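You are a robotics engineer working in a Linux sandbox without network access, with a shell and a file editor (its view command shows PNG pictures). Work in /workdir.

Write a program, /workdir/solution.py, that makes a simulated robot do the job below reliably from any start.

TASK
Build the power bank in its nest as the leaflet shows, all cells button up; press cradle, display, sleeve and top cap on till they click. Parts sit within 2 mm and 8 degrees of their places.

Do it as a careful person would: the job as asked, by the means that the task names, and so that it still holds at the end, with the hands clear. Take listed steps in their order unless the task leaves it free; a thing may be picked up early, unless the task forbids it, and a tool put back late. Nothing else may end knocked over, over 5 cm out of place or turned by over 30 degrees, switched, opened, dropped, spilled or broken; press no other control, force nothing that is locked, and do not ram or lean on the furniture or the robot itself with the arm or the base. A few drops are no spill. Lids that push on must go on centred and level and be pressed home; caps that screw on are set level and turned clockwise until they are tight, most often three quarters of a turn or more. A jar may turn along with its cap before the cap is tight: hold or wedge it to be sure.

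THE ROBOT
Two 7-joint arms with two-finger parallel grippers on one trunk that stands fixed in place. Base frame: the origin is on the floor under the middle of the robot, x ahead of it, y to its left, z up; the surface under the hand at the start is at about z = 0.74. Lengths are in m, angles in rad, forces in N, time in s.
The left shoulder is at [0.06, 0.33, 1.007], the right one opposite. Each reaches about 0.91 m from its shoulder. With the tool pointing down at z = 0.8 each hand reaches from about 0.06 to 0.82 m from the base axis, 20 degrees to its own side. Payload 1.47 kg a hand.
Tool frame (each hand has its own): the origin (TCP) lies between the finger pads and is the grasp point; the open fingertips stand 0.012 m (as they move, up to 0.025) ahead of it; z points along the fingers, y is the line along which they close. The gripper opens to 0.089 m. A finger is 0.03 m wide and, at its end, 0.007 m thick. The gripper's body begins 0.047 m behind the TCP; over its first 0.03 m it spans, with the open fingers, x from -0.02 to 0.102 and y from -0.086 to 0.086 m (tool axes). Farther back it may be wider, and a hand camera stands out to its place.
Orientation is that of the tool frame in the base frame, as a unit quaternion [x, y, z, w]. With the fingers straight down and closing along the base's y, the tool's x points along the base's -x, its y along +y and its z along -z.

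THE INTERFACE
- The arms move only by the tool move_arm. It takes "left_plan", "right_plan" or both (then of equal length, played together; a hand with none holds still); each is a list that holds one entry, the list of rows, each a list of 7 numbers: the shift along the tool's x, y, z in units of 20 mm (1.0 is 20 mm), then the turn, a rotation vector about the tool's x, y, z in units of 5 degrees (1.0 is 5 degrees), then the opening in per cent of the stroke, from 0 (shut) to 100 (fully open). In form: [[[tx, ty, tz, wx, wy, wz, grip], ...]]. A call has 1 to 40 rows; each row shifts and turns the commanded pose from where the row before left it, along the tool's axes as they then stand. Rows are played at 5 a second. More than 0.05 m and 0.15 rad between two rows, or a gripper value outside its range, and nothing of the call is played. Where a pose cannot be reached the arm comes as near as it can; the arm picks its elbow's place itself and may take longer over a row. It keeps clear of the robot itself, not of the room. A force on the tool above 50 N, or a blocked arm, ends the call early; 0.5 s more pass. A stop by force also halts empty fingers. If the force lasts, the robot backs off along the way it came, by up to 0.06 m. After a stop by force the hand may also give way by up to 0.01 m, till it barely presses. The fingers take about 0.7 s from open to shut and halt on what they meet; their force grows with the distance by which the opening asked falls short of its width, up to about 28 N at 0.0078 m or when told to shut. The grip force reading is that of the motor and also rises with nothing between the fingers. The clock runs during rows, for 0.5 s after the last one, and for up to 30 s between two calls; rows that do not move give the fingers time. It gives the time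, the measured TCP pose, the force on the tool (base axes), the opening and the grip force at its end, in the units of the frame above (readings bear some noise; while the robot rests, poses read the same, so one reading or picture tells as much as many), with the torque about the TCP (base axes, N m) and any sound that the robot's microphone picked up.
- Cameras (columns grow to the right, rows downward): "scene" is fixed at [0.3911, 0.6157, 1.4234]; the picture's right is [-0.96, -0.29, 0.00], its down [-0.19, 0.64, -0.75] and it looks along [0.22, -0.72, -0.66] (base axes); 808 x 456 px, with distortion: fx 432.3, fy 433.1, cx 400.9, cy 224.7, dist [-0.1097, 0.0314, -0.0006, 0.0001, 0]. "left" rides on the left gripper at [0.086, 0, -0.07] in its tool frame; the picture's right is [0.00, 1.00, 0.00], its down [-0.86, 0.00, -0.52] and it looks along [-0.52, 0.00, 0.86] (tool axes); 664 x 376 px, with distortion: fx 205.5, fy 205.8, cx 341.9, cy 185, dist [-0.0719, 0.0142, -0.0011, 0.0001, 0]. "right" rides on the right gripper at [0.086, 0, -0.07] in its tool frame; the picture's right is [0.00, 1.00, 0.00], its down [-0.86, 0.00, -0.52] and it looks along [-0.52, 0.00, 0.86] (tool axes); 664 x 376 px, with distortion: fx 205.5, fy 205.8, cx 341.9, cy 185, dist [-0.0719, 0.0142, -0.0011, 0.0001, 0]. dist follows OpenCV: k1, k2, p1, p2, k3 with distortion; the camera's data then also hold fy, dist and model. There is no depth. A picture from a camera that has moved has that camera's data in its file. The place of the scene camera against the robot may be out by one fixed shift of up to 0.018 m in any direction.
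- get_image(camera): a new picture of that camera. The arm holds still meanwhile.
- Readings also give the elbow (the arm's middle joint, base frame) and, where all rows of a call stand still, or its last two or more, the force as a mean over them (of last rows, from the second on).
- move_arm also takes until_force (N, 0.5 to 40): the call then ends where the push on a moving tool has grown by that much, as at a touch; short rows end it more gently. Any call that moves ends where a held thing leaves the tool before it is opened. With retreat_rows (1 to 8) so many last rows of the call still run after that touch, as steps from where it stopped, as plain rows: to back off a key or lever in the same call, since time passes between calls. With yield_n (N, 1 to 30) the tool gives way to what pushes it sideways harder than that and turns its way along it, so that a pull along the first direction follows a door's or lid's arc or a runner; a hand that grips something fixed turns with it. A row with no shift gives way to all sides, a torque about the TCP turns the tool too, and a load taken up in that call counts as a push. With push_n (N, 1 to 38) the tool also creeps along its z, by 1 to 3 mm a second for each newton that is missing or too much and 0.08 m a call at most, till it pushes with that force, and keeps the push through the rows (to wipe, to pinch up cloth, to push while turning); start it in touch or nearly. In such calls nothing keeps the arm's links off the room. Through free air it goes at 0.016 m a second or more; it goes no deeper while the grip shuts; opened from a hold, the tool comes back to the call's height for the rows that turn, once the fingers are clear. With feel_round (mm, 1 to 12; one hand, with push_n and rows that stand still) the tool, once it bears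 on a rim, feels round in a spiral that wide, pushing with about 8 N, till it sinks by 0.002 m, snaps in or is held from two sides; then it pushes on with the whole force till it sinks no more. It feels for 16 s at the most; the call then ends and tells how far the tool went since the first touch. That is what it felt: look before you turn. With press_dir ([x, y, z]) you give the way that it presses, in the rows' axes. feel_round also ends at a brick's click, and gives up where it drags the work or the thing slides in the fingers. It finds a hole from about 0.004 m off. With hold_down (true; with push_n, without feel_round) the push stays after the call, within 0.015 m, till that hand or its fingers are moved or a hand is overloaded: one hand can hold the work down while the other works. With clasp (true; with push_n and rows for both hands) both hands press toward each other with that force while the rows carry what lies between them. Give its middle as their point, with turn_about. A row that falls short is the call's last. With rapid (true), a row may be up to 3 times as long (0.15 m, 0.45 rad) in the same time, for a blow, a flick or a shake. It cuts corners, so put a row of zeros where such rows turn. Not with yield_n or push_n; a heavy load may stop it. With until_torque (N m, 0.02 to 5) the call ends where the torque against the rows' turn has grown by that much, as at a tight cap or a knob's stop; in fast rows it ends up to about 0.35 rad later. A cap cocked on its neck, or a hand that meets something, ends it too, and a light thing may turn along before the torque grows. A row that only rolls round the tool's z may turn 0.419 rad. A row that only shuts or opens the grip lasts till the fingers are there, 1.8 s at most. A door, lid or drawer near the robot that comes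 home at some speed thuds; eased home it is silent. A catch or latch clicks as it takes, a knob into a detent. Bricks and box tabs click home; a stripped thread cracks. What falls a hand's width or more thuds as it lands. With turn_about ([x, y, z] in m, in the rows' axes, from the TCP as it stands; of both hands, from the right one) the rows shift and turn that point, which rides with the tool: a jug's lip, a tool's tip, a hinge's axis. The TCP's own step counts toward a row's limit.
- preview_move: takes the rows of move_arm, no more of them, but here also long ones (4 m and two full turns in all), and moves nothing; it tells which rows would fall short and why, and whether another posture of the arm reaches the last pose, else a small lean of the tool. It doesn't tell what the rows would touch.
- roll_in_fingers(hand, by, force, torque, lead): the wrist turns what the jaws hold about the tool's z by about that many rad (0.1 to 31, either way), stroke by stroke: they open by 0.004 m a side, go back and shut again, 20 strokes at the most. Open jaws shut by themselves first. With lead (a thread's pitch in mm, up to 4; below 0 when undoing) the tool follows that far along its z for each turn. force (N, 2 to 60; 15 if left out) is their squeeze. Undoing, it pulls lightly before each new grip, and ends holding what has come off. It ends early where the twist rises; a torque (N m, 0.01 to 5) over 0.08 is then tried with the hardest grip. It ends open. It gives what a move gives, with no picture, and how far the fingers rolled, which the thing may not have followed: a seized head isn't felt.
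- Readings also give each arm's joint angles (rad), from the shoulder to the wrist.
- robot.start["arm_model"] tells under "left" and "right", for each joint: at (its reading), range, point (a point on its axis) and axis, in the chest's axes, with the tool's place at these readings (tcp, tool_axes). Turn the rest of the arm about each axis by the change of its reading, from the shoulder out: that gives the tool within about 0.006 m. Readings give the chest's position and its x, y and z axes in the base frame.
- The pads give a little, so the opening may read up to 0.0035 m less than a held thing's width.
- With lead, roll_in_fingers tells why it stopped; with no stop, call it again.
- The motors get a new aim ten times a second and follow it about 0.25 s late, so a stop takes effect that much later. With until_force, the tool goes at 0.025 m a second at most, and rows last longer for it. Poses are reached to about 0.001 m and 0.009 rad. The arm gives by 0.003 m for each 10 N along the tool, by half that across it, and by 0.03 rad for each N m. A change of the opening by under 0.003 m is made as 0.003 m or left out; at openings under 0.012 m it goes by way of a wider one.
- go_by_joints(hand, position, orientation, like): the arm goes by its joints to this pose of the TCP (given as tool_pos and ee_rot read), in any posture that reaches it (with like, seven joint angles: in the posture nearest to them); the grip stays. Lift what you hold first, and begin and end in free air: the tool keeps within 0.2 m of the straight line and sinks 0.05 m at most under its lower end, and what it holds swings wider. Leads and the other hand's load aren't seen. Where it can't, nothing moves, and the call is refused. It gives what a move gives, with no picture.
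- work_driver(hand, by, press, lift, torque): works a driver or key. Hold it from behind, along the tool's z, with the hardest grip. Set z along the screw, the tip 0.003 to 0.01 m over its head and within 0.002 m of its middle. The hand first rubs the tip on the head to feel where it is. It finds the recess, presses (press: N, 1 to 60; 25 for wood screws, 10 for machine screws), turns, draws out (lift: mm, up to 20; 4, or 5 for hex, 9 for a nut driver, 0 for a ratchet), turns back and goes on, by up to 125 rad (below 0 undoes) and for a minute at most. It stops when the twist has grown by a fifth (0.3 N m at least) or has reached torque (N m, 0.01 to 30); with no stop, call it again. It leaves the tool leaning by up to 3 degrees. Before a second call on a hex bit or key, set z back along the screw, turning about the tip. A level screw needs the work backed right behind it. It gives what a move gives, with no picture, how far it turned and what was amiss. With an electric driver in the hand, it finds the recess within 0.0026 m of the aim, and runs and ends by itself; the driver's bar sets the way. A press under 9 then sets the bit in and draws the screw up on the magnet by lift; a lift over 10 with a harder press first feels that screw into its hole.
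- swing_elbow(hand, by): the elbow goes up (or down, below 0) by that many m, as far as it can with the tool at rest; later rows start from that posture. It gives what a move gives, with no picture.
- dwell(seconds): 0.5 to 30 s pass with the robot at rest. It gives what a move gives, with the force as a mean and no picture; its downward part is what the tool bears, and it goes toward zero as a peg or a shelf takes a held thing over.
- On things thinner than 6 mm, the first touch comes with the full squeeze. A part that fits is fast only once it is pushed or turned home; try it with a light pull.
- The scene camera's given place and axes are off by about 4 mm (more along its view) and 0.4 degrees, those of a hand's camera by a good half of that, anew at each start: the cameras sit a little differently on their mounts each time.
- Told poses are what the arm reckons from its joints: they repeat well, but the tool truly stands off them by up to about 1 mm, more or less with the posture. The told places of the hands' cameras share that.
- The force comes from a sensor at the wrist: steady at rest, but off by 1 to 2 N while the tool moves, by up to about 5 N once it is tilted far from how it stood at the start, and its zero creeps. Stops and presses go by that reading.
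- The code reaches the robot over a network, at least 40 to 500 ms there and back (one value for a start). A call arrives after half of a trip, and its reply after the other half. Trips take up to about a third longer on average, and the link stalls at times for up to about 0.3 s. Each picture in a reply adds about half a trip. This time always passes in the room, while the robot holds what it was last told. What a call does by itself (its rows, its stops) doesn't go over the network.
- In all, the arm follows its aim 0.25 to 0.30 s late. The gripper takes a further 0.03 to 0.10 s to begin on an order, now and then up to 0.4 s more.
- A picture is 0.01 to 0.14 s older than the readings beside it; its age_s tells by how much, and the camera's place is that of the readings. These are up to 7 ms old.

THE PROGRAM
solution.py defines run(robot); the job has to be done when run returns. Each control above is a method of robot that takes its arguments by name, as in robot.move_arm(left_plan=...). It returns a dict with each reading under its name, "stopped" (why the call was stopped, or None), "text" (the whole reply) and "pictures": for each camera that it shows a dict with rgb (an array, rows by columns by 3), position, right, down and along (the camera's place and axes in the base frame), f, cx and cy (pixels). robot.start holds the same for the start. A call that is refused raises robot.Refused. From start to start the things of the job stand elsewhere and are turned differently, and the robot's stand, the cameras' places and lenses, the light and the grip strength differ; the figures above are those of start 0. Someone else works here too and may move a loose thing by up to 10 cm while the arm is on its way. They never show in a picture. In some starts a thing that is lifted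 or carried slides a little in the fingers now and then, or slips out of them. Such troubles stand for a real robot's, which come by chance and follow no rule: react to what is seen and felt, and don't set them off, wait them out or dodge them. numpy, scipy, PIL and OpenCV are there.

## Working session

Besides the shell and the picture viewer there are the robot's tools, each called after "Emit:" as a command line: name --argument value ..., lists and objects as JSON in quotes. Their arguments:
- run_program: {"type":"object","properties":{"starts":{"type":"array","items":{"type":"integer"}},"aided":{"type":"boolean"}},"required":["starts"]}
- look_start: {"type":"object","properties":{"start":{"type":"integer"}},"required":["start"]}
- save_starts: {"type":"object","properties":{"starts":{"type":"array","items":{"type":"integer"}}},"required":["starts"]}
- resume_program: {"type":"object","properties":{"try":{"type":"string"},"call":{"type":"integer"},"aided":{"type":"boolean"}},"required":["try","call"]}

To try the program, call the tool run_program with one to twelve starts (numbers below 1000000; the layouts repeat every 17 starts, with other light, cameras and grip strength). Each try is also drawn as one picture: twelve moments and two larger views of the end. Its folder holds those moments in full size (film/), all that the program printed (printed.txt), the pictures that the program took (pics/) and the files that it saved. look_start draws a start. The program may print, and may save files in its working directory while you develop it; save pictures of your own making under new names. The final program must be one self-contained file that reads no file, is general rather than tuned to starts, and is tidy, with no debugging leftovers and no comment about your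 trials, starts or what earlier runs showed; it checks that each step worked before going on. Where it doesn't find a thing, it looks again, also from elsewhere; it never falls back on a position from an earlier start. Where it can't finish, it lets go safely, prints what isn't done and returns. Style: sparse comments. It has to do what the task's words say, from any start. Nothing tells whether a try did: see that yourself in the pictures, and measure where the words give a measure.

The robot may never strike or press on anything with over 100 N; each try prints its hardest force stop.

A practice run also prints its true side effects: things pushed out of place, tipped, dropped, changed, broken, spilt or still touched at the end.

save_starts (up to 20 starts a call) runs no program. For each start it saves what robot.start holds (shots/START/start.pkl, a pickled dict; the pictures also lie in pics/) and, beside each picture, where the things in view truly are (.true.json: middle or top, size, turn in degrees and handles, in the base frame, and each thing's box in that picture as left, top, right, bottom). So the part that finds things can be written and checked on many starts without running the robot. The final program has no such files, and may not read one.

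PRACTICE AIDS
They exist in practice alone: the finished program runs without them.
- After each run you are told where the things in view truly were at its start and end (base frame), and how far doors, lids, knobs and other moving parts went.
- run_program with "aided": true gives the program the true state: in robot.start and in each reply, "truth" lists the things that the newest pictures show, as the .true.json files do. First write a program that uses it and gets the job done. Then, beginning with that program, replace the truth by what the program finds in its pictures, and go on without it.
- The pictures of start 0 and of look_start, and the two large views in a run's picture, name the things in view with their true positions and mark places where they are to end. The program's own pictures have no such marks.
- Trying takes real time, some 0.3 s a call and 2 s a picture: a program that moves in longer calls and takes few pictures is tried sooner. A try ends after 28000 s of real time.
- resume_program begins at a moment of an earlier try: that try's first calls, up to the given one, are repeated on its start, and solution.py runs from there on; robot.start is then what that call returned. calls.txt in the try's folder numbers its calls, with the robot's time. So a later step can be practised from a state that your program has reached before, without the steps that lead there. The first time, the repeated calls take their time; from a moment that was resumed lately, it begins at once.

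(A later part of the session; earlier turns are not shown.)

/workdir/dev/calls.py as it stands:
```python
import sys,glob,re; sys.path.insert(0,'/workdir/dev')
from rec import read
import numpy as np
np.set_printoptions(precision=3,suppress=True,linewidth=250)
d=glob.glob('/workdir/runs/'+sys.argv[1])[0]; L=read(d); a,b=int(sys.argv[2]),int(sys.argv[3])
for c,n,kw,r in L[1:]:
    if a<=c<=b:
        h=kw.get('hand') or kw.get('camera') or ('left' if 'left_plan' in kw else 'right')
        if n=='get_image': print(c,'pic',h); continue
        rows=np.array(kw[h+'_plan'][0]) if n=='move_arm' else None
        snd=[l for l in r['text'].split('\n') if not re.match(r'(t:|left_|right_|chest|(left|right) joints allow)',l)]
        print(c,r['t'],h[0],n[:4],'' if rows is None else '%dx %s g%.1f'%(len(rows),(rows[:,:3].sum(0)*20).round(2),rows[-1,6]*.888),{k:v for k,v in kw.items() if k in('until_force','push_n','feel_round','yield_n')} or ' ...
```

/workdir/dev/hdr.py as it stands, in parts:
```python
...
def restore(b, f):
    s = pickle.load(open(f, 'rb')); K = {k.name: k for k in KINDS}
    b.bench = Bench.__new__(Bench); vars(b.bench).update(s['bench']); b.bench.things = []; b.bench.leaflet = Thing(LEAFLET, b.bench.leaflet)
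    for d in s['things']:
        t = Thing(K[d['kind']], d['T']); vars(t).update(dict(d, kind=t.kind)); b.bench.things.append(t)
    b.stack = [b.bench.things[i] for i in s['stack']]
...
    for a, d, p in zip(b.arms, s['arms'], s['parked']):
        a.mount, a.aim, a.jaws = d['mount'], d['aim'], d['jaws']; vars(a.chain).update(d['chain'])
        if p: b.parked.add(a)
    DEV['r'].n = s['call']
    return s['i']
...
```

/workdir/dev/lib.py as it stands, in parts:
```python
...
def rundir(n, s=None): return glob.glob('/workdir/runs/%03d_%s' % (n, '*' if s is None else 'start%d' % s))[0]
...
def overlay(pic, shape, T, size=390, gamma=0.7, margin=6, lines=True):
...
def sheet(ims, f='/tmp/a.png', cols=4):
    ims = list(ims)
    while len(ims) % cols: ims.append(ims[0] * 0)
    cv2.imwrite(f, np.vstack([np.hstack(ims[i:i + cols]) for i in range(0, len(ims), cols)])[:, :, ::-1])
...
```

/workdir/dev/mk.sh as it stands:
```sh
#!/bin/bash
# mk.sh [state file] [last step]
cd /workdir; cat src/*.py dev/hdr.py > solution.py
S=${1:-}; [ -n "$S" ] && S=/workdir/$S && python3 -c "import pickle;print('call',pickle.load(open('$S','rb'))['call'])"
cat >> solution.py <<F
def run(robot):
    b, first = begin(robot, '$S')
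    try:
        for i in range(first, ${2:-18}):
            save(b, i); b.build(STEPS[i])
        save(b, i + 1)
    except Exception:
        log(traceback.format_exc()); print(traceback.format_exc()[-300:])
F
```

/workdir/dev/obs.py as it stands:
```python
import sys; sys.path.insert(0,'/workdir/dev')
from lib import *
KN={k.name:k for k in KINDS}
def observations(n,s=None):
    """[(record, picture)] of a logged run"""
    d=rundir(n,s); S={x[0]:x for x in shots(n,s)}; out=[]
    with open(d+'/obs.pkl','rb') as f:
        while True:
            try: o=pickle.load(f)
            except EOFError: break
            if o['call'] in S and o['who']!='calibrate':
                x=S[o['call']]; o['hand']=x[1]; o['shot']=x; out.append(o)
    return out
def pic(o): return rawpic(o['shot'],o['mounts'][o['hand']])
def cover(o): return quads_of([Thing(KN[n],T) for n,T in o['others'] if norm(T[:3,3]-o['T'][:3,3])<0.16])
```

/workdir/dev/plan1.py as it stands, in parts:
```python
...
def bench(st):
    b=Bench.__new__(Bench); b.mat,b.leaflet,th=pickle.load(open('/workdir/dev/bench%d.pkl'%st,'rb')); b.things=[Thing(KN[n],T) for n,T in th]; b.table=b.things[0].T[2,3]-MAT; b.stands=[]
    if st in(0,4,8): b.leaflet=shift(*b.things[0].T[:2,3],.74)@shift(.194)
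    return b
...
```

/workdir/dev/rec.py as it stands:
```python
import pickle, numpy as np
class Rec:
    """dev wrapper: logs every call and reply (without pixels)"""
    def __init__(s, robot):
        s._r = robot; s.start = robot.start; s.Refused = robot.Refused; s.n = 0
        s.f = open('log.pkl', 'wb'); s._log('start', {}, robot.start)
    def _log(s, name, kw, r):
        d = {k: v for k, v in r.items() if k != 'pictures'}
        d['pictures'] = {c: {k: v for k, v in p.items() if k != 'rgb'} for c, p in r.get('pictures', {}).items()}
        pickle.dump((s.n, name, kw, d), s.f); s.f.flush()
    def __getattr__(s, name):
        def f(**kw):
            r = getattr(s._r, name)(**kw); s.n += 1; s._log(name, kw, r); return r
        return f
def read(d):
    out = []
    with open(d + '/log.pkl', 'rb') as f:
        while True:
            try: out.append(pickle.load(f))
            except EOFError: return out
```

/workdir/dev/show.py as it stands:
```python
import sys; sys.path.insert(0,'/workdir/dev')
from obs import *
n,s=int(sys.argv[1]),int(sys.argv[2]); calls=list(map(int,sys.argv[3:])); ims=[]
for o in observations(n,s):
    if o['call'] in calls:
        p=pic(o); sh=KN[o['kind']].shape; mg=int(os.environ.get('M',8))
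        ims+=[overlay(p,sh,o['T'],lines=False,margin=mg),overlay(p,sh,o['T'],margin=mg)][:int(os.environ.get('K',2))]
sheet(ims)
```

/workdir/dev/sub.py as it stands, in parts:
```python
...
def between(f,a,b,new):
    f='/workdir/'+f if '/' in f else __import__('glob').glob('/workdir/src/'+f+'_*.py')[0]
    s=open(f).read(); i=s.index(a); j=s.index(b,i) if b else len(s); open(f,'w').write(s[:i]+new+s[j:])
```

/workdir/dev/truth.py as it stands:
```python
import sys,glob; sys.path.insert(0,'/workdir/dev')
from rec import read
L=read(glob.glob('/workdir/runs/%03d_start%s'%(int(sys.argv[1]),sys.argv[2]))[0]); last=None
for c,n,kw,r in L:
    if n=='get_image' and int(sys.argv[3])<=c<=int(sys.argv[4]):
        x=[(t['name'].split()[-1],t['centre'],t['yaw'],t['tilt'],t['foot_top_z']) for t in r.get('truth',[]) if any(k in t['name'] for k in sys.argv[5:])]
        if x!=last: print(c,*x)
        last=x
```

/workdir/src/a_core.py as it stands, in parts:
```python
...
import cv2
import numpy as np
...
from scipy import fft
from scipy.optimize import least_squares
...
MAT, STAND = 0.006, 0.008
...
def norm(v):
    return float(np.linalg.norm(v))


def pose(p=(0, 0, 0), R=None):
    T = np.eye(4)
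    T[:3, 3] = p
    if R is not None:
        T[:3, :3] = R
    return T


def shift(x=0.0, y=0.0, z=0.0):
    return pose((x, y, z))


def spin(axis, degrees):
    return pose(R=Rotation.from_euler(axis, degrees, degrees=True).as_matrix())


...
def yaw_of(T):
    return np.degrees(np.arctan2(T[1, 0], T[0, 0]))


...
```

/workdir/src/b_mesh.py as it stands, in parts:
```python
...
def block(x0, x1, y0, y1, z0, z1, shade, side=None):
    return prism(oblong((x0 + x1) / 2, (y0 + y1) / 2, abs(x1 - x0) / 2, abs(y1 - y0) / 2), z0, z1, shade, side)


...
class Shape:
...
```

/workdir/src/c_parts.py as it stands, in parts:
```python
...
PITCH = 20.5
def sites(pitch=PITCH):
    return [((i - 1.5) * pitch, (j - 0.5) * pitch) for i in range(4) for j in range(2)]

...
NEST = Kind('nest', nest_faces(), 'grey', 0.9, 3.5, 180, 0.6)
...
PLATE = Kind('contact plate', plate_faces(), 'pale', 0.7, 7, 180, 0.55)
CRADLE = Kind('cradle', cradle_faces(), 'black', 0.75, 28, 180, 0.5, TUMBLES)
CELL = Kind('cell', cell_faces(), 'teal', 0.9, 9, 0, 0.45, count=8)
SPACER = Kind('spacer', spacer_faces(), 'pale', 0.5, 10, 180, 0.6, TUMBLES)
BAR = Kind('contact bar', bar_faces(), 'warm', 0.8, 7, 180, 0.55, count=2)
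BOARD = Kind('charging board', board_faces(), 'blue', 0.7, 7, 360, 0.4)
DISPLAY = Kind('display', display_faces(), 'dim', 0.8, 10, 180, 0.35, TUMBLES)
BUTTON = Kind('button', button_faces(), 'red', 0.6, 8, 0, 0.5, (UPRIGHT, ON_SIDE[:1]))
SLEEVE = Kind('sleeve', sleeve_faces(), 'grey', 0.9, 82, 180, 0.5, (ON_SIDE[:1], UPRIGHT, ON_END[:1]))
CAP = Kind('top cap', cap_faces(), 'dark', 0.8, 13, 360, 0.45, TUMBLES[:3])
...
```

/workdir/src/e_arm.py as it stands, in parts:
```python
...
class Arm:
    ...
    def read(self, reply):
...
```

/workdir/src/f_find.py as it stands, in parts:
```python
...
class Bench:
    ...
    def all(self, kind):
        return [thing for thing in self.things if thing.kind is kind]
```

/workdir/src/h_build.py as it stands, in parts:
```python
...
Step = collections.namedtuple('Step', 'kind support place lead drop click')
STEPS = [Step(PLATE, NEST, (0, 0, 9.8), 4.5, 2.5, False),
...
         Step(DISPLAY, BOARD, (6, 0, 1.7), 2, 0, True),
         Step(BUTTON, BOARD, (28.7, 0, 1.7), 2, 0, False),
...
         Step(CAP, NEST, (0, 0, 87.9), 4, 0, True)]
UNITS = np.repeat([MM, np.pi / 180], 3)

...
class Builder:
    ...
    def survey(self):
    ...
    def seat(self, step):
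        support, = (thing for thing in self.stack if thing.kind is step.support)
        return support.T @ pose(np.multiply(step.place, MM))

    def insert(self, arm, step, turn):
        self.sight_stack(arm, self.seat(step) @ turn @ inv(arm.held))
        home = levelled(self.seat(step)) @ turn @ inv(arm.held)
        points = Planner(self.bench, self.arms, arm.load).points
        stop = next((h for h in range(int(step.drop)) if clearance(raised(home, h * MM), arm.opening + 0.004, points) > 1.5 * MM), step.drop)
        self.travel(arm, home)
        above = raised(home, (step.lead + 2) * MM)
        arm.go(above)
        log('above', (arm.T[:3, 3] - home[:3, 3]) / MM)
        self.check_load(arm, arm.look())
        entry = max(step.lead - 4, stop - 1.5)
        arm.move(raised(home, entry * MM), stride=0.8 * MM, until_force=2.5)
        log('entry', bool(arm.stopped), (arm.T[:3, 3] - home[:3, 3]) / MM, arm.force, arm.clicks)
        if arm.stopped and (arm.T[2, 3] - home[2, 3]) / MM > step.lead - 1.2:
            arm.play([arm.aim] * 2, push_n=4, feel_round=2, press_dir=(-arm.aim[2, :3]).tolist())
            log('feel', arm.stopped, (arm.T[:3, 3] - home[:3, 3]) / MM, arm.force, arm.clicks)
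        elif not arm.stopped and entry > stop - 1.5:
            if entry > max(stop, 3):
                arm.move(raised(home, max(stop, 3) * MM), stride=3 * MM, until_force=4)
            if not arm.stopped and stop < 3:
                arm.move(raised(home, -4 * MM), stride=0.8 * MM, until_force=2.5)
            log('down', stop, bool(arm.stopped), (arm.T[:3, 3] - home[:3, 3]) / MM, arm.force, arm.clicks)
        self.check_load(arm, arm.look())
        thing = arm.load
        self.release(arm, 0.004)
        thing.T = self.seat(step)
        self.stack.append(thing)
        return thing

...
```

View /tmp/a.png

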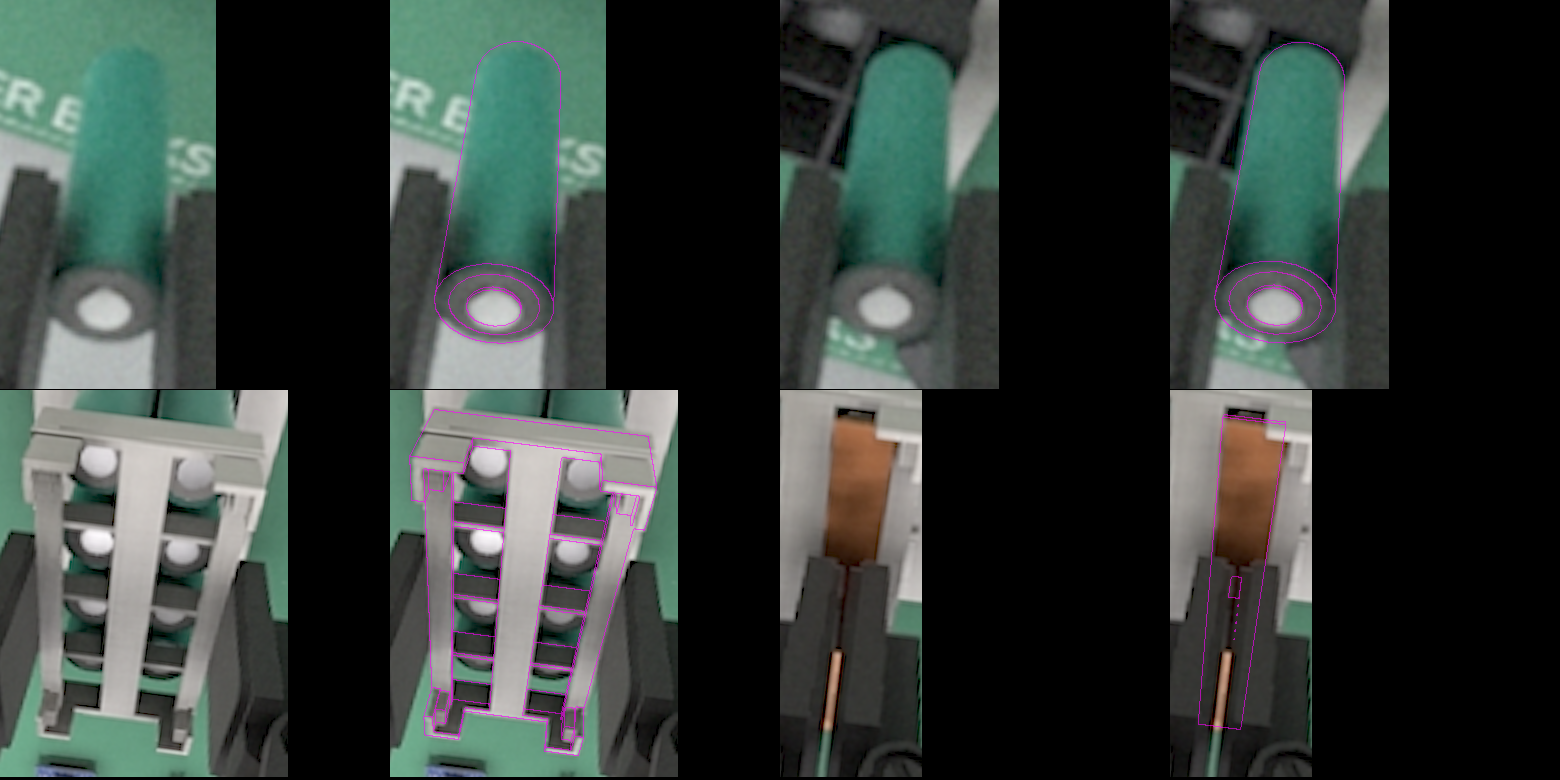

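```bash
cd /workdir; python3 - <<'E'
import sys; sys.path.insert(0,'dev'); from sub import *
sub('a',"""def inv(T):
    return pose(-T[:3, :3].T @ T[:3, 3], T[:3, :3].T)


""","")
sub('a',"import numpy as np\n","import numpy as np\nfrom numpy.linalg import inv\n")
between('h',"STEPS = [","UNITS =","""STEPS = [Step(PLATE, NEST, (0, 0, 9.8), 4.5, 2.5, False),
         Step(CRADLE, NEST, (0, 0, 9.8), 4, 0, True),
         *[Step(CELL, CRADLE, (x, y, 2.8), 25, 15, False) for x, y in sites()],
         Step(SPACER, CRADLE, (0, 0, 59), 8, 0, False),
         *[Step(BAR, SPACER, (0, y, 8.8), 2.5, 0, False) for y in (PITCH / 2, -PITCH / 2)],
         Step(BOARD, SPACER, (0, 0, 16.7), 3.5, 0, False),
         Step(DISPLAY, BOARD, (6, 0, 1.7), 2, 0, True),
         Step(BUTTON, BOARD, (28.7, 0, 1.7), 2, 0, False),
         Step(SLEEVE, NEST, (0, 0, 9.8), 79, 0, True),
         Step(CAP, NEST, (0, 0, 87.9), 4, 0, True)]
""")
sub('h',"thing.T = self.seat(step) @ turn\n","thing.T = self.seat(step)\n")
sub('dev/hdr.py',"    for a, d, p in zip(b.arms","""    if '011_' in f:
        n = b.stack[0]; n.T = shift(*n.T[:2, 3], b.bench.table + MAT) @ spin('z', yaw_of(n.T))
        for t, st in zip(b.stack[1:], STEPS): t.T = b.seat(st)
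    for a, d, p in zip(b.arms""")
E
dev/mk.sh runs/011_start5/state13.pkl
```

```text
call 364
```

Emit:
resume_program --try "011_start5" --call 364 --aided true

```text
start 5: the program ran to its end; ended at 542 s after 24 calls; force stops 0; side effects: none; picture: runs/012_start5/film.png
truly, at the start (base frame, m): contact plate middle [0.495, 0.145, 0.755], turned -90.0 degrees; lithium cell middle [0.629, 0.067, 0.778], turned -111.0 degrees; lithium cell middle [0.655, 0.01, 0.778], turned 27.0 degrees; lithium cell middle [0.578, -0.192, 0.778], turned 16.0 degrees; lithium cell middle [0.595, -0.284, 0.778], turned 51.0 degrees; lithium cell middle [0.621, -0.038, 0.778], turned -157.0 degrees; lithium cell middle [0.721, 0.029, 0.778], turned 168.0 degrees; lithium cell middle [0.734, -0.133, 0.778], turned -132.0 degrees; lithium cell middle [0.701, -0.251, 0.778], turned -141.0 degrees; cell spacer middle [0.654, 0.119, 0.756], turned -8.0 degrees; contact bar middle [0.485, 0.27, 0.758], turned -90.0 degrees; contact bar middle [0.53, 0.27, 0.758], turned -90.0 degrees; charging board middle [0.6, 0.27, 0.76], turned -90.0 degrees; cell cradle middle [0.57, 0.145, 0.76], turned -90.0 degrees; charge display middle [0.724, 0.284, 0.751], turned 171.0 degrees; metal sleeve middle [0.446, -0.134, 0.769], turned -14.0 degrees
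truly, at the end (base frame, m): lithium cell middle [0.56, -0.016, 0.791], turned -112.0 degrees; lithium cell middle [0.56, 0.046, 0.791], turned 94.0 degrees; lithium cell middle [0.56, 0.005, 0.791], turned 178.0 degrees; lithium cell middle [0.56, 0.025, 0.791], turned -159.0 degrees; lithium cell middle [0.581, 0.046, 0.791], turned -92.0 degrees; cell spacer middle [0.571, 0.015, 0.825], turned -90.0 degrees; charging board middle [0.571, 0.015, 0.838], turned -90.0 degrees; power button cap middle [0.7, 0.206, 0.751], turned 96.0 degrees; cell cradle middle [0.571, 0.015, 0.77], turned -90.0 degrees; charge display middle [0.724, 0.284, 0.751], turned 171.0 degrees; metal sleeve middle [0.446, -0.134, 0.769], turned -14.0 degrees; top cap middle [0.458, 0.041, 0.752], turned -60.0 degrees; power bank base middle [0.571, 0.015, 0.755], turned -90.0 degrees; green work board middle [0.59, 0.015, 0.752], turned -90.0 degrees; power bank leaflet middle [0.86, 0.015, 0.873], turned -90.0 degrees
S[i])
                ~~~~~~~^^^^^^^^^^
  File "solution.py", line 1302, in build
    self.pick(thing, grasp)
    ~~~~~~~~~^^^^^^^^^^^^^^
  File "solution.py", line 1203, in pick
    arm, kind = grasp.arm, thing.kind
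                ^^^^^^^^^
AttributeError: 'NoneType' object has no attribute 'arm'
```

```bash
cd /workdir; cat > dev/lg.sh <<'E'
#!/bin/bash
cat /workdir/runs/$1*/dev.txt | sed -E 's/^ *([0-9]+) +[0-9]+ /\1 /; s/the force on the tool changed by as much as was asked//; s/; the commanded pose[^[]*//; s/stopped in row//' | tr -s ' ' | cut -c1-${W:-150}
E
chmod +x dev/lg.sh; dev/lg.sh 012
```

```text
364 ======== STEP 13 charging board
364 grasp left 0.9 [-0. 0. 21.77] 0
367 sight charging board 0.42 [ 0.35 0.15 0. -0. 0. 0.13] [599.98 269.73 753.9 ] 0.0
369 sight charging board 0.4 [-0.62 -0.05 0. 0. 0. -0.01] [600.03 270.34 753.9 ] 0.0
373 gripped 36.7 [-0.16 0.43 -0.12 0.08 -0.08 -0.23] [ 0.2 -0.6 0.6]
376 in hand charging board 0.39 [-0.12 -0.15 0.25 -0.09 0.01 0.11] 36.7
376 stack left 0.68 [-1.61 1.64 -0.25 -0. 0. 0.07] [571.03 16.01 745.66]
378 above [-0.03 0.23 5.84]
379 in hand charging board 0.31 [ 0.4 -0.14 -0.21 -0.07 0.12 0.07] 36.7
380 entry True [ 0.47 -0.07 3.44] [0.4 0.1 1.1] 0
381 feel [ 2.07 -1.97 0.34] [-1.5 0.6 4.8] 0
382 in hand charging board 0.3 [ 0.36 -0.13 -0.23 -0.05 0.08 0.07] 36.7
388 stack left 0.52 [ 1.05 -0.46 -0.04 -0. 0. -0.21] [570.58 14.96 745.62]
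388 inspect charging board 0.3 [ 0.09 0.21 -0.07 -0.01 -0.16 0.08]
388 ======== STEP 14 display
388 Traceback (most recent call last):
 File "solution.py", line 1355, in run
 save(b, i); b.build(STEPS[i])
 ~~~~~~~^^^^^^^^^^
 File "solution.py", line 1302, in build
 self.pick(thing, grasp)
 ~~~~~~~~~^^^^^^^^^^^^^^
 File "solution.py", line 1203, in pick
 arm, kind = grasp.arm, thing.kind
 ^^^^^^^^^
AttributeError: 'NoneType' object has no attribute 'arm'
```

```bash
cd /workdir; head -28 runs/011_start5/dev.txt | tail -8 | cut -c11-100; W=250 python3 dev/calls.py '012*' 381 381; for s in 0 1 5 6; do grep -E "^ +39 .*(display|sleeve|cap)" runs/011_start$s/dev.txt | cut -c11-100; done
```

```text
 spacer [653.93 119.12 745.91] 171.8 0.0
 contact plate [494.82 145.26 753.91] 89.9 0.0
 cradle [569.88 144.99 745.91] 89.9 0.0
 sleeve [ 435.36 -173.39  769.31] 166.1 90.0
 top cap [457.73  41.28 746.09] -60.4 0.2
 display [ 755.8  -148.26  739.91] 90.2 0.0
 ======== STEP 0 contact plate
 grasp left 1.3 [-0.    0.   22.63] 0
381 535.7 l move 2x [0. 0. 0.] g0.0 {'push_n': 4, 'feel_round': 2} [573.1  14.2 853.4] [-1.5, 0.6, 4.8] w36.7  the left tool went since the first touch: [0.0013, -0.002, -0.0028]
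 sleeve [470.13 -63.79 769.22] 53.4 90.0
 top cap [ 507.03 -276.98  745.81] -151.1 0.4
 display [625.29 317.62 739.82] 23.4 0.0
 sleeve [ 467.86 -234.08  769.12] 112.3 90.0
 top cap [452.64 -99.68 745.66] -135.4 0.4
 display [652.28 361.46 743.1 ] 65.2 15.8
 sleeve [436.72  -0.94 770.71] 170.2 90.0
 top cap [ 499.57 -177.53  743.41] -6.7 0.0
 display [650.72 320.1  747.31] 15.7 0.0
```

```bash
cd /workdir; python3 - <<'E'
import sys; sys.path.insert(0,'dev'); from sub import *
sub('dev/hdr.py',"        for t, st in zip","        b.bench.all(DISPLAY)[0].T = shift(.724, .284, b.bench.table + MAT) @ spin('z', 171)\n        for t, st in zip")
E
dev/mk.sh runs/011_start5/state13.pkl
```

```text
call 364
```

Emit:
resume_program --try "011_start5" --call 364 --aided true

```text
start 5: the program ran to its end; ended at 806 s after 195 calls; force stops 0; side effects: pb sleeve is still touched; picture: runs/013_start5/film.png
truly, at the start (base frame, m): contact plate middle [0.495, 0.145, 0.755], turned -90.0 degrees; lithium cell middle [0.629, 0.067, 0.778], turned -111.0 degrees; lithium cell middle [0.655, 0.01, 0.778], turned 27.0 degrees; lithium cell middle [0.578, -0.192, 0.778], turned 16.0 degrees; lithium cell middle [0.595, -0.284, 0.778], turned 51.0 degrees; lithium cell middle [0.621, -0.038, 0.778], turned -157.0 degrees; lithium cell middle [0.721, 0.029, 0.778], turned 168.0 degrees; lithium cell middle [0.734, -0.133, 0.778], turned -132.0 degrees; lithium cell middle [0.701, -0.251, 0.778], turned -141.0 degrees; cell spacer middle [0.654, 0.119, 0.756], turned -8.0 degrees; contact bar middle [0.485, 0.27, 0.758], turned -90.0 degrees; contact bar middle [0.53, 0.27, 0.758], turned -90.0 degrees; charging board middle [0.6, 0.27, 0.76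], turned -90.0 degrees; cell cradle middle [0.57, 0.145, 0.76], turned -90.0 degrees; charge display middle [0.724, 0.284, 0.751], turned 171.0 degrees; metal sleeve middle [0.446, -0.134, 0.769], turned -14.0 degrees
truly, at the end (base frame, m): lithium cell middle [0.56, -0.007, 0.792], turned -113.0 degrees; lithium cell middle [0.561, 0.053, 0.795], turned 90.0 degrees; lithium cell middle [0.56, 0.013, 0.793], turned -180.0 degrees; lithium cell middle [0.56, 0.033, 0.794], turned -157.0 degrees; lithium cell middle [0.581, 0.053, 0.795], turned -90.0 degrees; cell spacer middle [0.57, 0.001, 0.826], turned -90.0 degrees; charging board middle [0.57, 0.0, 0.839], turned -90.0 degrees; cell cradle middle [0.571, 0.025, 0.772], turned -90.0 degrees; charge display middle [0.57, -0.006, 0.839], turned 90.0 degrees; metal sleeve middle [0.331, -0.326, 0.975], turned 80.0 degrees; top cap middle [0.57, 0.013, 0.843], turned -91.0 degrees; power bank base middle [0.571, 0.025, 0.757], turned -90.0 degrees; green work board middle [0.59, 0.015, 0.752], turned -90.0 degrees; power bank leaflet middle [0.86, 0.015, 0.873], turned -90.0 degrees
```

```bash
cd /workdir; dev/lg.sh 013
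```

```text
364 ======== STEP 13 charging board
364 grasp left 0.9 [-0. 0. 21.77] 0
367 sight charging board 0.41 [ 0.17 0.05 0. 0. 0. -0.04] [600.09 269.91 753.9 ] 0.0
369 sight charging board 0.39 [-0.1 -0.07 -0. 0. -0. 0.1 ] [600.16 270. 753.9 ] 0.0
373 gripped 36.7 [ 0.1 -0.34 -0.12 -0. -0.16 -0.02] [ 0.2 -0.3 0.5]
376 in hand charging board 0.4 [-0.34 -0.01 0.09 0.14 0.15 -0.2 ] 36.7
376 stack left 0.68 [ 0.09 0.92 -0.12 -0. 0. 0.09] [570.31 14.32 745.79]
378 above [-0.21 0.08 6.01]
379 in hand charging board 0.32 [-0.07 0.03 -0.08 0.06 0.04 -0.09] 36.7
380 entry False [-0.41 -0.22 0.31] [ 0.4 -0.3 0.8] 0
381 down 0 True [-0.31 -0.22 0.31] [ 0.3 -0.1 0.8] 0
382 in hand charging board 0.31 [-0.09 0.03 -0.04 0.05 -0.02 -0.1 ] 36.7
388 stack left 0.54 [-0.72 -0.48 -0.08 -0. 0. -0.05] [569.83 15.04 745.71]
388 inspect charging board 0.29 [ 0.33 -0.07 0.08 0.01 -0.12 0.08]
388 ======== STEP 14 display
388 grasp left 1.1 [-0. -0. 28.91] 0
391 sight display 0.48 [-0.02 0.06 0. 0. -0. -0.23] [724.05 283.97 745.91] 0.0
393 sight display 0.55 [-0.25 -0.05 0. 0. -0. -0.32] [723.96 283.73 745.91] 0.0
397 gripped 24.0 [-0.3 -0.42 0.22 0.09 0.07 0.06] [ 0.4 -0.1 0.6]
400 in hand display 0.79 [ 0.1 0.42 0.68 0.01 -0.35 0.01] 24.0
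400 stack left 0.52 [-0.4 0.36 -0.1 -0. 0. 0.04] [570.19 15.44 745.62]
402 above [-0.03 -0.12 3.39]
403 in hand display 0.59 [ 0.45 0.09 0.17 -0.03 -0.26 0.04] 24.0
404 entry True [ 0.27 -0.42 1.59] [ 0.6 -0.3 1.3] 0
405 feel [-0.33 0.48 1.39] [ 0.4 -1. 4.6] 0
406 in hand display 0.47 [ 0.33 0.05 0.24 -0.02 -0.08 0.03] 24.0
412 stack left 0.5 [ 0.85 0.41 0.04 -0. -0. -0.14] [570.6 14.6 745.65]
412 inspect display 0.16 [ 0. 0. -0. -0. 0. 0.]
416 touch [-0.23 -0.07 1.27] [ 0.1 -0.8 1.2] 0
417 press [ 0.37 -0.67 0.67] [ 0.03 -0.2 -1.73] [-0.3 -0.6 4.5] 0 
418 press [ 1.07 -1.17 0.67] [-0.05 -0.35 -4.73] [-0.7 0.3 8.4] 0 
419 press [ 1.17 -1.27 0.47] [-0.23 -0.28 -7.73] [-0.7 0.4 12.2] 0 
420 press [ 1.37 -1.47 -0.43] [ -0.4 -0.18 -10.73] [-1.7 1. 13. ] 1 
425 stack left 0.5 [-0.57 -0.12 -0.02 -0. 0. -0.17] [570.48 15.17 745.64]
425 inspect display 0.14 [-0. 0. 0. -0. -0. 0.]
425 ======== STEP 15 button
425 grasp left 1.2 [-5.66 -5.66 28.81] 0
428 sight button 0.8 [ 0.13 -0.22 0. 0. 0. -0. ] [699.97 206.43 745.91] 0.0
430 sight button 0.65 [-0.6 -0. 0. -0. 0. -0. ] [699.55 206.86 745.91] 0.0
434 gripped 8.8 [-0.08 -0.49 0.02 -0.06 0.15 0.03] [ 0.1 -0.1 0.4]
437 in hand button 0.73 [-0.46 -0.32 0.18 -0.14 1.02 0. ] 8.8
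437 stack left 0.51 [ 0.52 -0.26 -0.02 -0. 0. -0.03] [570.22 14.64 745.62]
439 above [ 0.5 -0.1 4.19]
440 in hand button 0.77 [-0.44 -0.19 -0.45 -0.02 0.07 -0. ] 8.8
441 entry False [ 0.2 -0.4 -0.11] [0.2 0.1 2.4] 1
442 in hand button 0.77 [-0.44 -0.17 -0.46 0.03 0.09 -0. ] 8.8
448 stack left 0.5 [ 0.37 -0.41 -0.08 -0. 0. -0.02] [569.81 14.27 745.54]
448 inspect button 0.0 [ 0. 0. 0. -0. -0. 0.]
448 ======== STEP 16 sleeve
452 sight sleeve 0.65 [-2.04 -0.71 2.04 0.74 0. 0.74] [ 436.15 -173.58 767.21] 90.0
454 sight sleeve 0.67 [ 0.61 -1. -0.59 0.13 0. 0.13] [ 437.13 -173.83 768.19] 90.0
458 gripped 2.0 [ 0.48 -0.29 -1.29 -0.26 0.1 0.09] [-0.6 -0.9 0.1]
463 set down 9 (right hand): [-0.4 -0.15 0.38 0.02 -0.03 -0.26] [-0.9 -0.6 0.2]
466 grasp right 1.0 [-0. 0. 85.05] 0
470 sight sleeve 0.5 [-1.15 1.04 0.07 -0. 0. -0.31] [ 517.07 -259.95 745.99] 0.2
472 sight sleeve 0.59 [-0.35 0.38 0.04 -0. 0. 0.17] [ 517.45 -260.3 745.95] 0.0
476 gripped 46.9 [-0. 0.15 -0.29 -0. 0.16 0.14] [-0.6 -0.8 0.4]
479 in hand sleeve 0.57 [-0.28 0. 0.44 -0.13 0.12 -0.24] 46.9
479 stack right 0.59 [-1.02 0.2 0.05 -0. 0. 0.32] [570.01 15.29 745.59]
481 above [ 0.59 0.01 81.66]
482 in hand sleeve 0.61 [-1.09 -0.13 0.71 -0.08 0.36 -0.28] 46.9
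483 entry True [ 0.19 0.51 79.36] [-0.8 -0.9 1. ] 0
484 feel [-0.21 1.01 78.96] [-0.6 -1.1 4. ] 0
485 in hand sleeve 0.6 [-0.9 -0.08 0.93 -0.07 -0.28 -0.32] 46.9
490 stack right 0.31 [ 0.4 0.75 0. -0. -0. -0.17] [570.75 14.89 745.59]
490 inspect sleeve 0.18 [-0.54 -1.02 -0.57 0.34 -0.06 -0.04]
494 touch [-0.83 0.17 -0.46] [-0.1 -1.4 0.3] 0
495 press [-0.63 -0.13 -2.56] [-0.03 -0.35 -3.46] [-0.2 -1.5 0.5] 0 
496 press [-0.13 -0.23 -4.26] [-0.08 -0.72 -6.46] [-0.9 -2.4 3.5] 0 
497 press [ 0.07 -0.43 -4.46] [-0.3 -1.32 -9.46] [-1.6 -2.7 7.2] 0 
498 press [ 0.47 -0.63 -4.96] [ -0.7 -2. -12.46] [-2.6 -3.9 9.8] 0 
499 press [ 0.37 -2.03 -6.26] [ -1.35 -2.98 -15.46] [-1.1 -3.5 11.8] 0 
500 press [ 0.47 -3.43 -8.86] [ -1.63 -3.85 -18.46] [-1.4 -4. 12. ] 0 
501 press [ 0.37 -4.93 -11.26] [ -1.98 -4.85 -21.46] [-3.8 -6.1 14.2] 0 
502 press [ -0.93 -4.23 -22.36] [ -2.93 -6.38 -24.46] [4. 1.4 0.6] 0 
503 press [ -0.43 -3.93 -25.76] [ -1.93 -6.03 -27.46] [2.8 0.6 1. ] 0 
504 press [ -0.43 -4.13 -29.46] [ -1.23 -5.88 -30.46] [ 1.6 -0.2 0.4] 0 
505 press [ -0.33 -4.13 -32.76] [ -0.83 -5.92 -33.46] [2.1 0.3 0.9] 0 
506 press [ -0.23 -4.23 -34.96] [ -0.3 -5.85 -36.46] [2.2 0.3 1.5] 0 
507 press [ -0.13 -4.23 -38.76] [ 0.25 -5.77 -39.46] [0.8 1.6 1.6] 0 
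508 press [ 0.07 -4.13 -38.86] [ 0.45 -5.37 -42.46] [-2.7 -1.8 7.1] 0 
509 press [ 0.07 -4.13 -38.86] [ -0.23 -5.83 -45.46] [-3.1 -2.3 11.1] 0 
514 stack right 0.45 [-0.32 -0.43 -0.02 0. -0. 0.09] [570.33 15.21 745.57]
514 inspect sleeve 0.72 [-3.38 -1.05 0.09 0.34 -0.86 3.12]
514 ======== STEP 17 top cap
514 grasp left 1.0 [-0. 0. 29.07] 0
518 sight top cap 0.52 [ 0.01 -0.3 -0.01 -0. -0. 0.07] [458. 41.42 746.1 ] 0.2
520 sight top cap 0.51 [ 0.27 -0.06 0.03 0. 0. 0. ] [458.19 41.21 746.07] 0.0
524 gripped 46.9 [ 0.1 0.05 -0.36 -0.14 0.21 -0.23] [0.3 0.3 0.2]
527 in hand top cap 0.6 [-0.01 0.06 -0.18 0.04 0.44 0.25] 46.9
527 stack left 0.35 [ 0.33 0.05 0. -0. 0. -0.05] [570.38 14.88 745.57]
529 above [-0.08 -0.28 6.4 ]
530 in hand top cap 0.59 [-0.61 0.04 0.43 0.23 0.19 0.09] 46.9
531 entry True [ 0.02 -0.18 4.3 ] [ 0.2 -0.3 0.8] 1
532 feel [-1.48 -0.98 3.9 ] [0.7 0. 3.2] 1
533 in hand top cap 0.57 [-0.51 0.02 0.4 0.19 0.14 0.08] 46.9
539 stack left 0.38 [ 0.42 -1.14 0.14 0. 0. -0.63] [569.23 14.46 745.71]
539 inspect top cap 0.4 [-0.23 -0.26 2.96 0.24 0.73 -0.76]
543 touch [-0.67 -0.19 7.34] [ 0. -0.1 1. ] 1
544 press [ 0.23 -0.79 7.34] [ 0. -0.03 4.34] [-0.4 0.3 4.5] 1 
545 press [ 1.03 -0.29 7.04] [-0.1 0.05 1.34] [-0.6 0.2 8. ] 1 
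546 press [ 1.13 -0.29 6.84] [-0.25 0.1 -1.66] [-0.9 0.3 10.6] 1 
547 press [ 1.33 -0.69 6.74] [-0.48 0.17 -4.66] [-1.3 1.5 14.4] 1 
548 press [ 1.53 -1.09 6.74] [-0.8 0.55 -7.66] [-2.4 1.8 18.5] 1 
549 press [ 1.83 -1.19 6.64] [ -1.4 1. -10.66] [-2.5 1.4 22. ] 1 
550 press [ 1.73 -1.29 6.54] [ -2.03 1.35 -13.66] [-2.2 1.2 25.8] 1 
551 press [ 2.03 -1.49 6.44] [ -2.58 1.65 -16.66] [-3.1 2.1 29.8] 1 
552 press [ 2.03 -1.59 6.34] [ -3.35 2.18 -19.66] [-3.2 2.5 33.6] 1 
553 press [ 2.03 -1.79 6.24] [ -4.15 2.8 -22.66] [-4. 2.4 37.3] 1 
554 press [ 1.73 -1.79 6.14] [ -5.15 3.4 -25.66] [-2.9 1.7 40.2] 1 
559 stack left 0.41 [ 0.57 0.97 0.2 -0. 0. 0.25] [570.2 13.88 745.91]
559 inspect top cap 0.4 [-0.27 -0.18 2.63 0.12 0.43 -0.05]
559 ======== STEP 18 end
```

```bash
cd /workdir; W=200 python3 dev/calls.py '013*' 483 484; python3 dev/truth.py 13 5 400 495 sleeve spacer display button; M=14 python3 dev/show.py 13 5 448 482 485 490 2>&1 | tail -3
```

```text
483 683.0 r move 8x [-0.02 -0.    6.  ] g0.0 {'until_force': 2.5} [570.2  15.8 920.1] [-0.8, -0.9, 1.0] w46.9  stopped in row 8 (right hand): the force on the tool changed by as much as was asked; the commanded pose now lies on the row's line, as far along as the tool got
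484 700.2 r move 2x [ 0. -0.  0.] g0.0 {'push_n': 4, 'feel_round': 2} [569.8  16.3 919.7] [-0.6, -1.1, 4.0] w46.9  the right tool went since the first touch: [-0.0006, 0.0006, -0.0002]
400 ('spacer', [0.57, 0.015, 0.825], -90.0, 0, [0.815, 0.835]) ('display', [0.512, 0.015, 0.896], 90.0, 0, [0.891, 0.901]) ('sleeve', [0.446, -0.134, 0.769], -14.0, 90, [0.746, 0.793])
403 ('spacer', [0.57, 0.015, 0.825], -90.0, 0, [0.815, 0.835]) ('cap', [0.7, 0.206, 0.751], 96.0, 0, [0.746, 0.756]) ('display', [0.571, 0.009, 0.841], 90.0, 0, [0.836, 0.846]) ('sleeve', [0.446, -0.134, 0.769], -14.0, 90, [0.746, 0.793])
406 ('spacer', [0.571, 0.016, 0.825], -90.0, 0, [0.815, 0.835]) ('cap', [0.7, 0.206, 0.751], 96.0, 0, [0.746, 0.756]) ('display', [0.571, 0.01, 0.839], 90.0, 0, [0.834, 0.844]) ('sleeve', [0.446, -0.134, 0.769], -14.0, 90, [0.746, 0.793])
412 ('spacer', [0.571, 0.015, 0.825], -90.0, 0, [0.815, 0.835]) ('cap', [0.7, 0.206, 0.751], 96.0, 0, [0.746, 0.756]) ('display', [0.571, 0.009, 0.839], 90.0, 0, [0.834, 0.844]) ('sleeve', [0.446, -0.134, 0.769], -14.0, 90, [0.746, 0.793])
425 ('spacer', [0.571, 0.015, 0.825], -90.0, 0, [0.815, 0.835]) ('cap', [0.7, 0.206, 0.751], 96.0, 0, [0.746, 0.756]) ('display', [0.571, 0.008, 0.838], 90.0, 0, [0.833, 0.843]) ('sleeve', [0.446, -0.134, 0.769], -14.0, 90, [0.746, 0.793])
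437 ('spacer', [0.571, 0.015, 0.825], -90.0, 0, [0.815, 0.835]) ('cap', [0.572, 0.081, 0.896], 50.0, 2, [0.891, 0.901]) ('display', [0.571, 0.008, 0.838], 90.0, 0, [0.833, 0.843]) ('sleeve', [0.446, -0.134, 0.769], -14.0, 90, [0.746, 0.793])
440 ('spacer', [0.571, 0.015, 0.825], -90.0, 0, [0.815, 0.835]) ('cap', [0.571, -0.015, 0.842], 50.0, 2, [0.837, 0.848]) ('display', [0.571, 0.008, 0.838], 90.0, 0, [0.833, 0.843]) ('sleeve', [0.446, -0.134, 0.769], -14.0, 90, [0.746, 0.793])
442 ('spacer', [0.571, 0.014, 0.825], -90.0, 0, [0.815, 0.835]) ('cap', [0.57, -0.016, 0.838], 50.0, 1, [0.833, 0.843]) ('display', [0.571, 0.008, 0.838], 90.0, 0, [0.833, 0.843]) ('sleeve', [0.446, -0.134, 0.769], -14.0, 90, [0.746, 0.793])
448 ('spacer', [0.571, 0.014, 0.825], -90.0, 0, [0.815, 0.835]) ('cap', [0.57, -0.015, 0.838], 49.0, 0, [0.833, 0.843]) ('display', [0.571, 0.008, 0.838], 90.0, 0, [0.833, 0.843]) ('sleeve', [0.446, -0.134, 0.769], -14.0, 90, [0.746, 0.793])
470 ('spacer', [0.571, 0.014, 0.825], -90.0, 0, [0.815, 0.835]) ('cap', [0.57, -0.015, 0.838], 50.0, 0, [0.833, 0.843]) ('display', [0.571, 0.008, 0.838], 90.0, 0, [0.833, 0.843]) ('sleeve', [0.517, -0.259, 0.787], 90.0, 180, [0.746, 0.828])
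479 ('spacer', [0.571, 0.014, 0.825], -90.0, 0, [0.815, 0.835]) ('cap', [0.57, -0.015, 0.838], 50.0, 0, [0.833, 0.843]) ('display', [0.571, 0.008, 0.838], 90.0, 0, [0.833, 0.843]) ('sleeve', [0.57, -0.04, 0.904], 90.0, 180, [0.862, 0.945])
482 ('spacer', [0.57, 0.014, 0.825], -90.0, 0, [0.815, 0.835]) ('cap', [0.57, -0.015, 0.838], 50.0, 0, [0.833, 0.843]) ('display', [0.571, 0.008, 0.838], 90.0, 0, [0.833, 0.843]) ('sleeve', [0.57, 0.017, 0.877], 90.0, 180, [0.836, 0.918])
485 ('spacer', [0.57, 0.015, 0.825], -89.0, 1, [0.814, 0.837]) ('cap', [0.57, -0.015, 0.838], 50.0, 1, [0.833, 0.843]) ('display', [0.57, 0.009, 0.839], 91.0, 1, [0.833, 0.844]) ('sleeve', [0.57, 0.017, 0.875], 91.0, 180, [0.834, 0.916])
490 ('spacer', [0.571, 0.015, 0.825], -90.0, 0, [0.815, 0.835]) ('cap', [0.571, -0.014, 0.838], 48.0, 0, [0.833, 0.843]) ('display', [0.571, 0.009, 0.838], 89.0, 0, [0.833, 0.843]) ('sleeve', [0.57, 0.019, 0.857], 90.0, 173, [0.81, 0.903])
```

View /tmp/a.png

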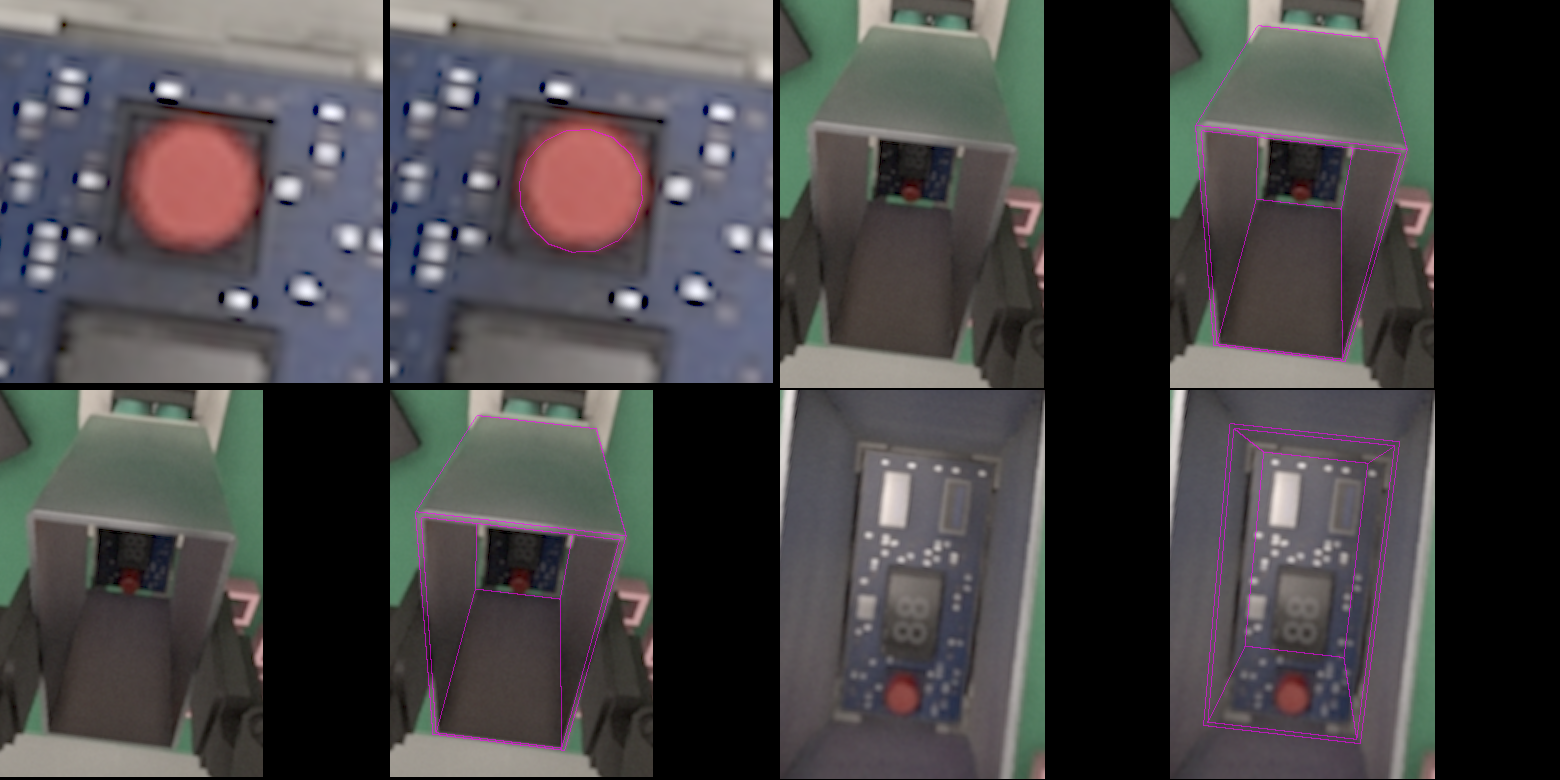

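```bash
cd /workdir; python3 - <<'E'
import sys; sys.path.insert(0,'/workdir/dev')
from obs import *
ims=[]
for o in observations(13,5):
    if o['call'] in (391,425,452,454,470,514,518,559):
        ims.append(overlay(pic(o),KN[o['kind']].shape,o['T'],lines=False,margin=6))
sheet(ims)
E
```

```text
(no output)
```

View /tmp/a.png

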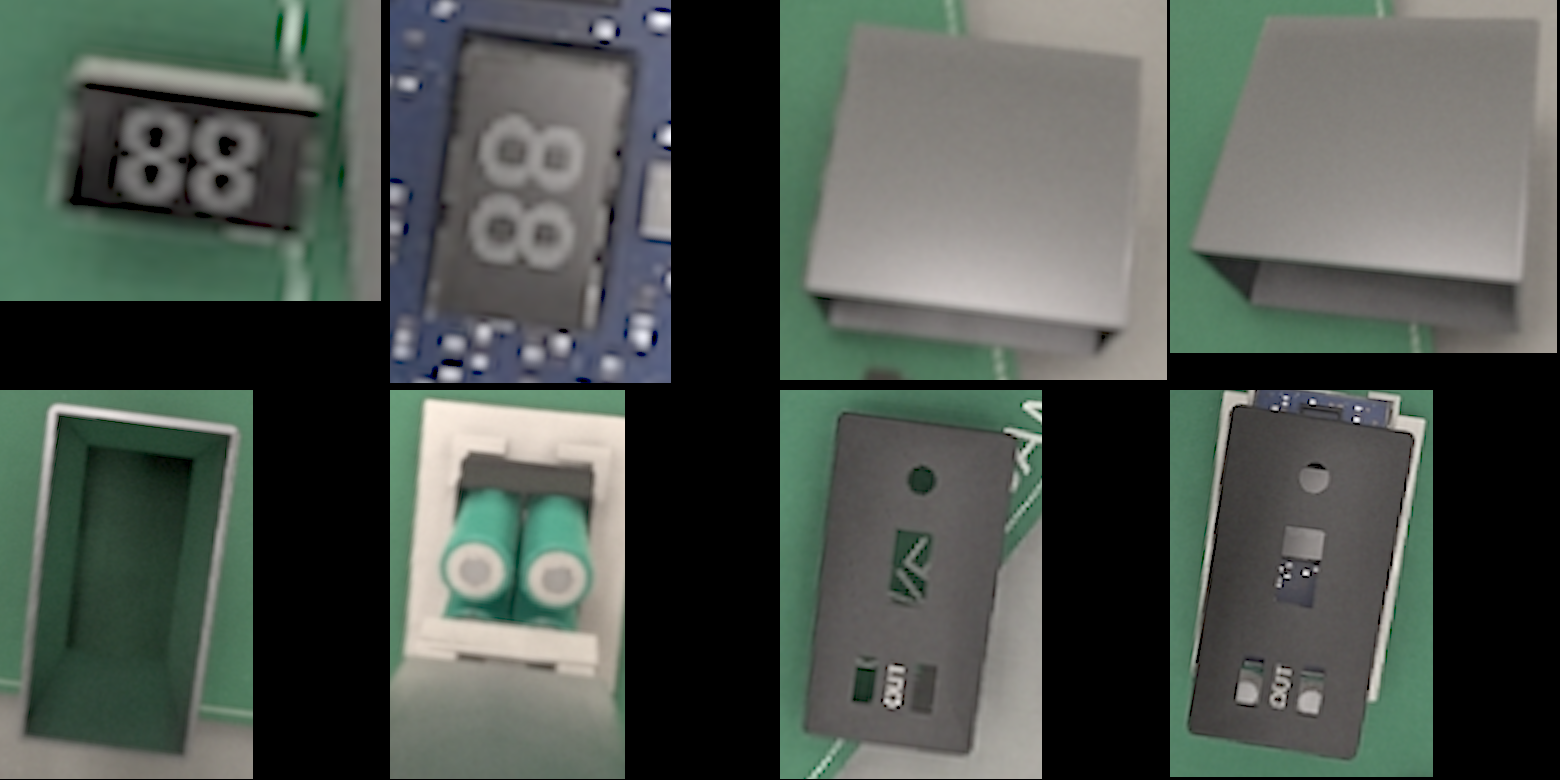

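```bash
cd /workdir; python3 - <<'E'
import sys; sys.path.insert(0,'/workdir/dev')
from obs import *
L=read(rundir(13,5))
for c,n,kw,r in L[1:]:
    if c in(543,546,549,552,554): print(c,r['left_contact_force'],r['left_ft_torque'],np.degrees(Rotation.from_quat(r['left_ee_rot']).as_matrix()[:2,2]).round(2))
ims=[]
for st in range(17):
    n = 6 if st < 9 else 7; tl=set()
    for c,name,kw,r in read(rundir(n,st)):
        tl|={(t['name'].split()[-1],t['tilt']) for t in r.get('truth',[]) if t['tilt']>0 and 'leaf' not in t['name']}
    print(st,tl,end=' ')
for st in (3,12):
    ps,tr=survey(st); t=[t for t in tr if 'lith' in t['name'] and t['tilt']>10][0]; print(t)
    T=pose(t['centre']); sh=Shape(block(-30,30,-30,30,-15,15,'a'))
    ims+=[overlay(p,sh,T,lines=False,margin=2) for p in sorted(ps,key=lambda p:norm(p.frame[:3,3]-T[:3,3]))[:4]]
sheet(ims)
E
```

```text
543 [0.0, -0.1, 1.0] [0.07, 0.02, -0.03] [-0.24 -0.08]
546 [-0.9, 0.3, 10.6] [0.24, 0.05, -0.01] [ 0.24 -0.24]
549 [-2.5, 1.4, 22.0] [0.43, 0.08, 0.02] [ 0.73 -0.24]
552 [-3.2, 2.5, 33.6] [0.59, 0.08, 0.01] [ 1.3  -0.16]
554 [-2.9, 1.7, 40.2] [0.65, 0.05, 0.01] [ 1.78 -0.32]
0 set() 1 {('display', 19)} 2 set() 3 {('cell', 90), ('sleeve', 90)} 4 set() 5 {('sleeve', 90)} 6 set() 7 set() 8 {('sleeve', 90)} 9 {('cap', 6), ('sleeve', 90), ('display', 23)} 10 set() 11 {('sleeve', 90)} 12 {('cell', 40)} 13 {('sleeve', 85)} 14 {('sleeve', 90)} 15 set() 16 {('sleeve', 90)} {'name': 'lithium cell', 'centre': [0.581, -0.421, 0.749], 'size': [0.018, 0.018, 0.065], 'yaw': 177.0, 'tilt': 90, 'foot_top_z': [0.737, 0.761]}
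{'name': 'lithium cell', 'centre': [0.762, -0.024, 0.77], 'size': [0.018, 0.018, 0.065], 'yaw': -13.0, 'tilt': 40, 'foot_top_z': [0.739, 0.802]}
```

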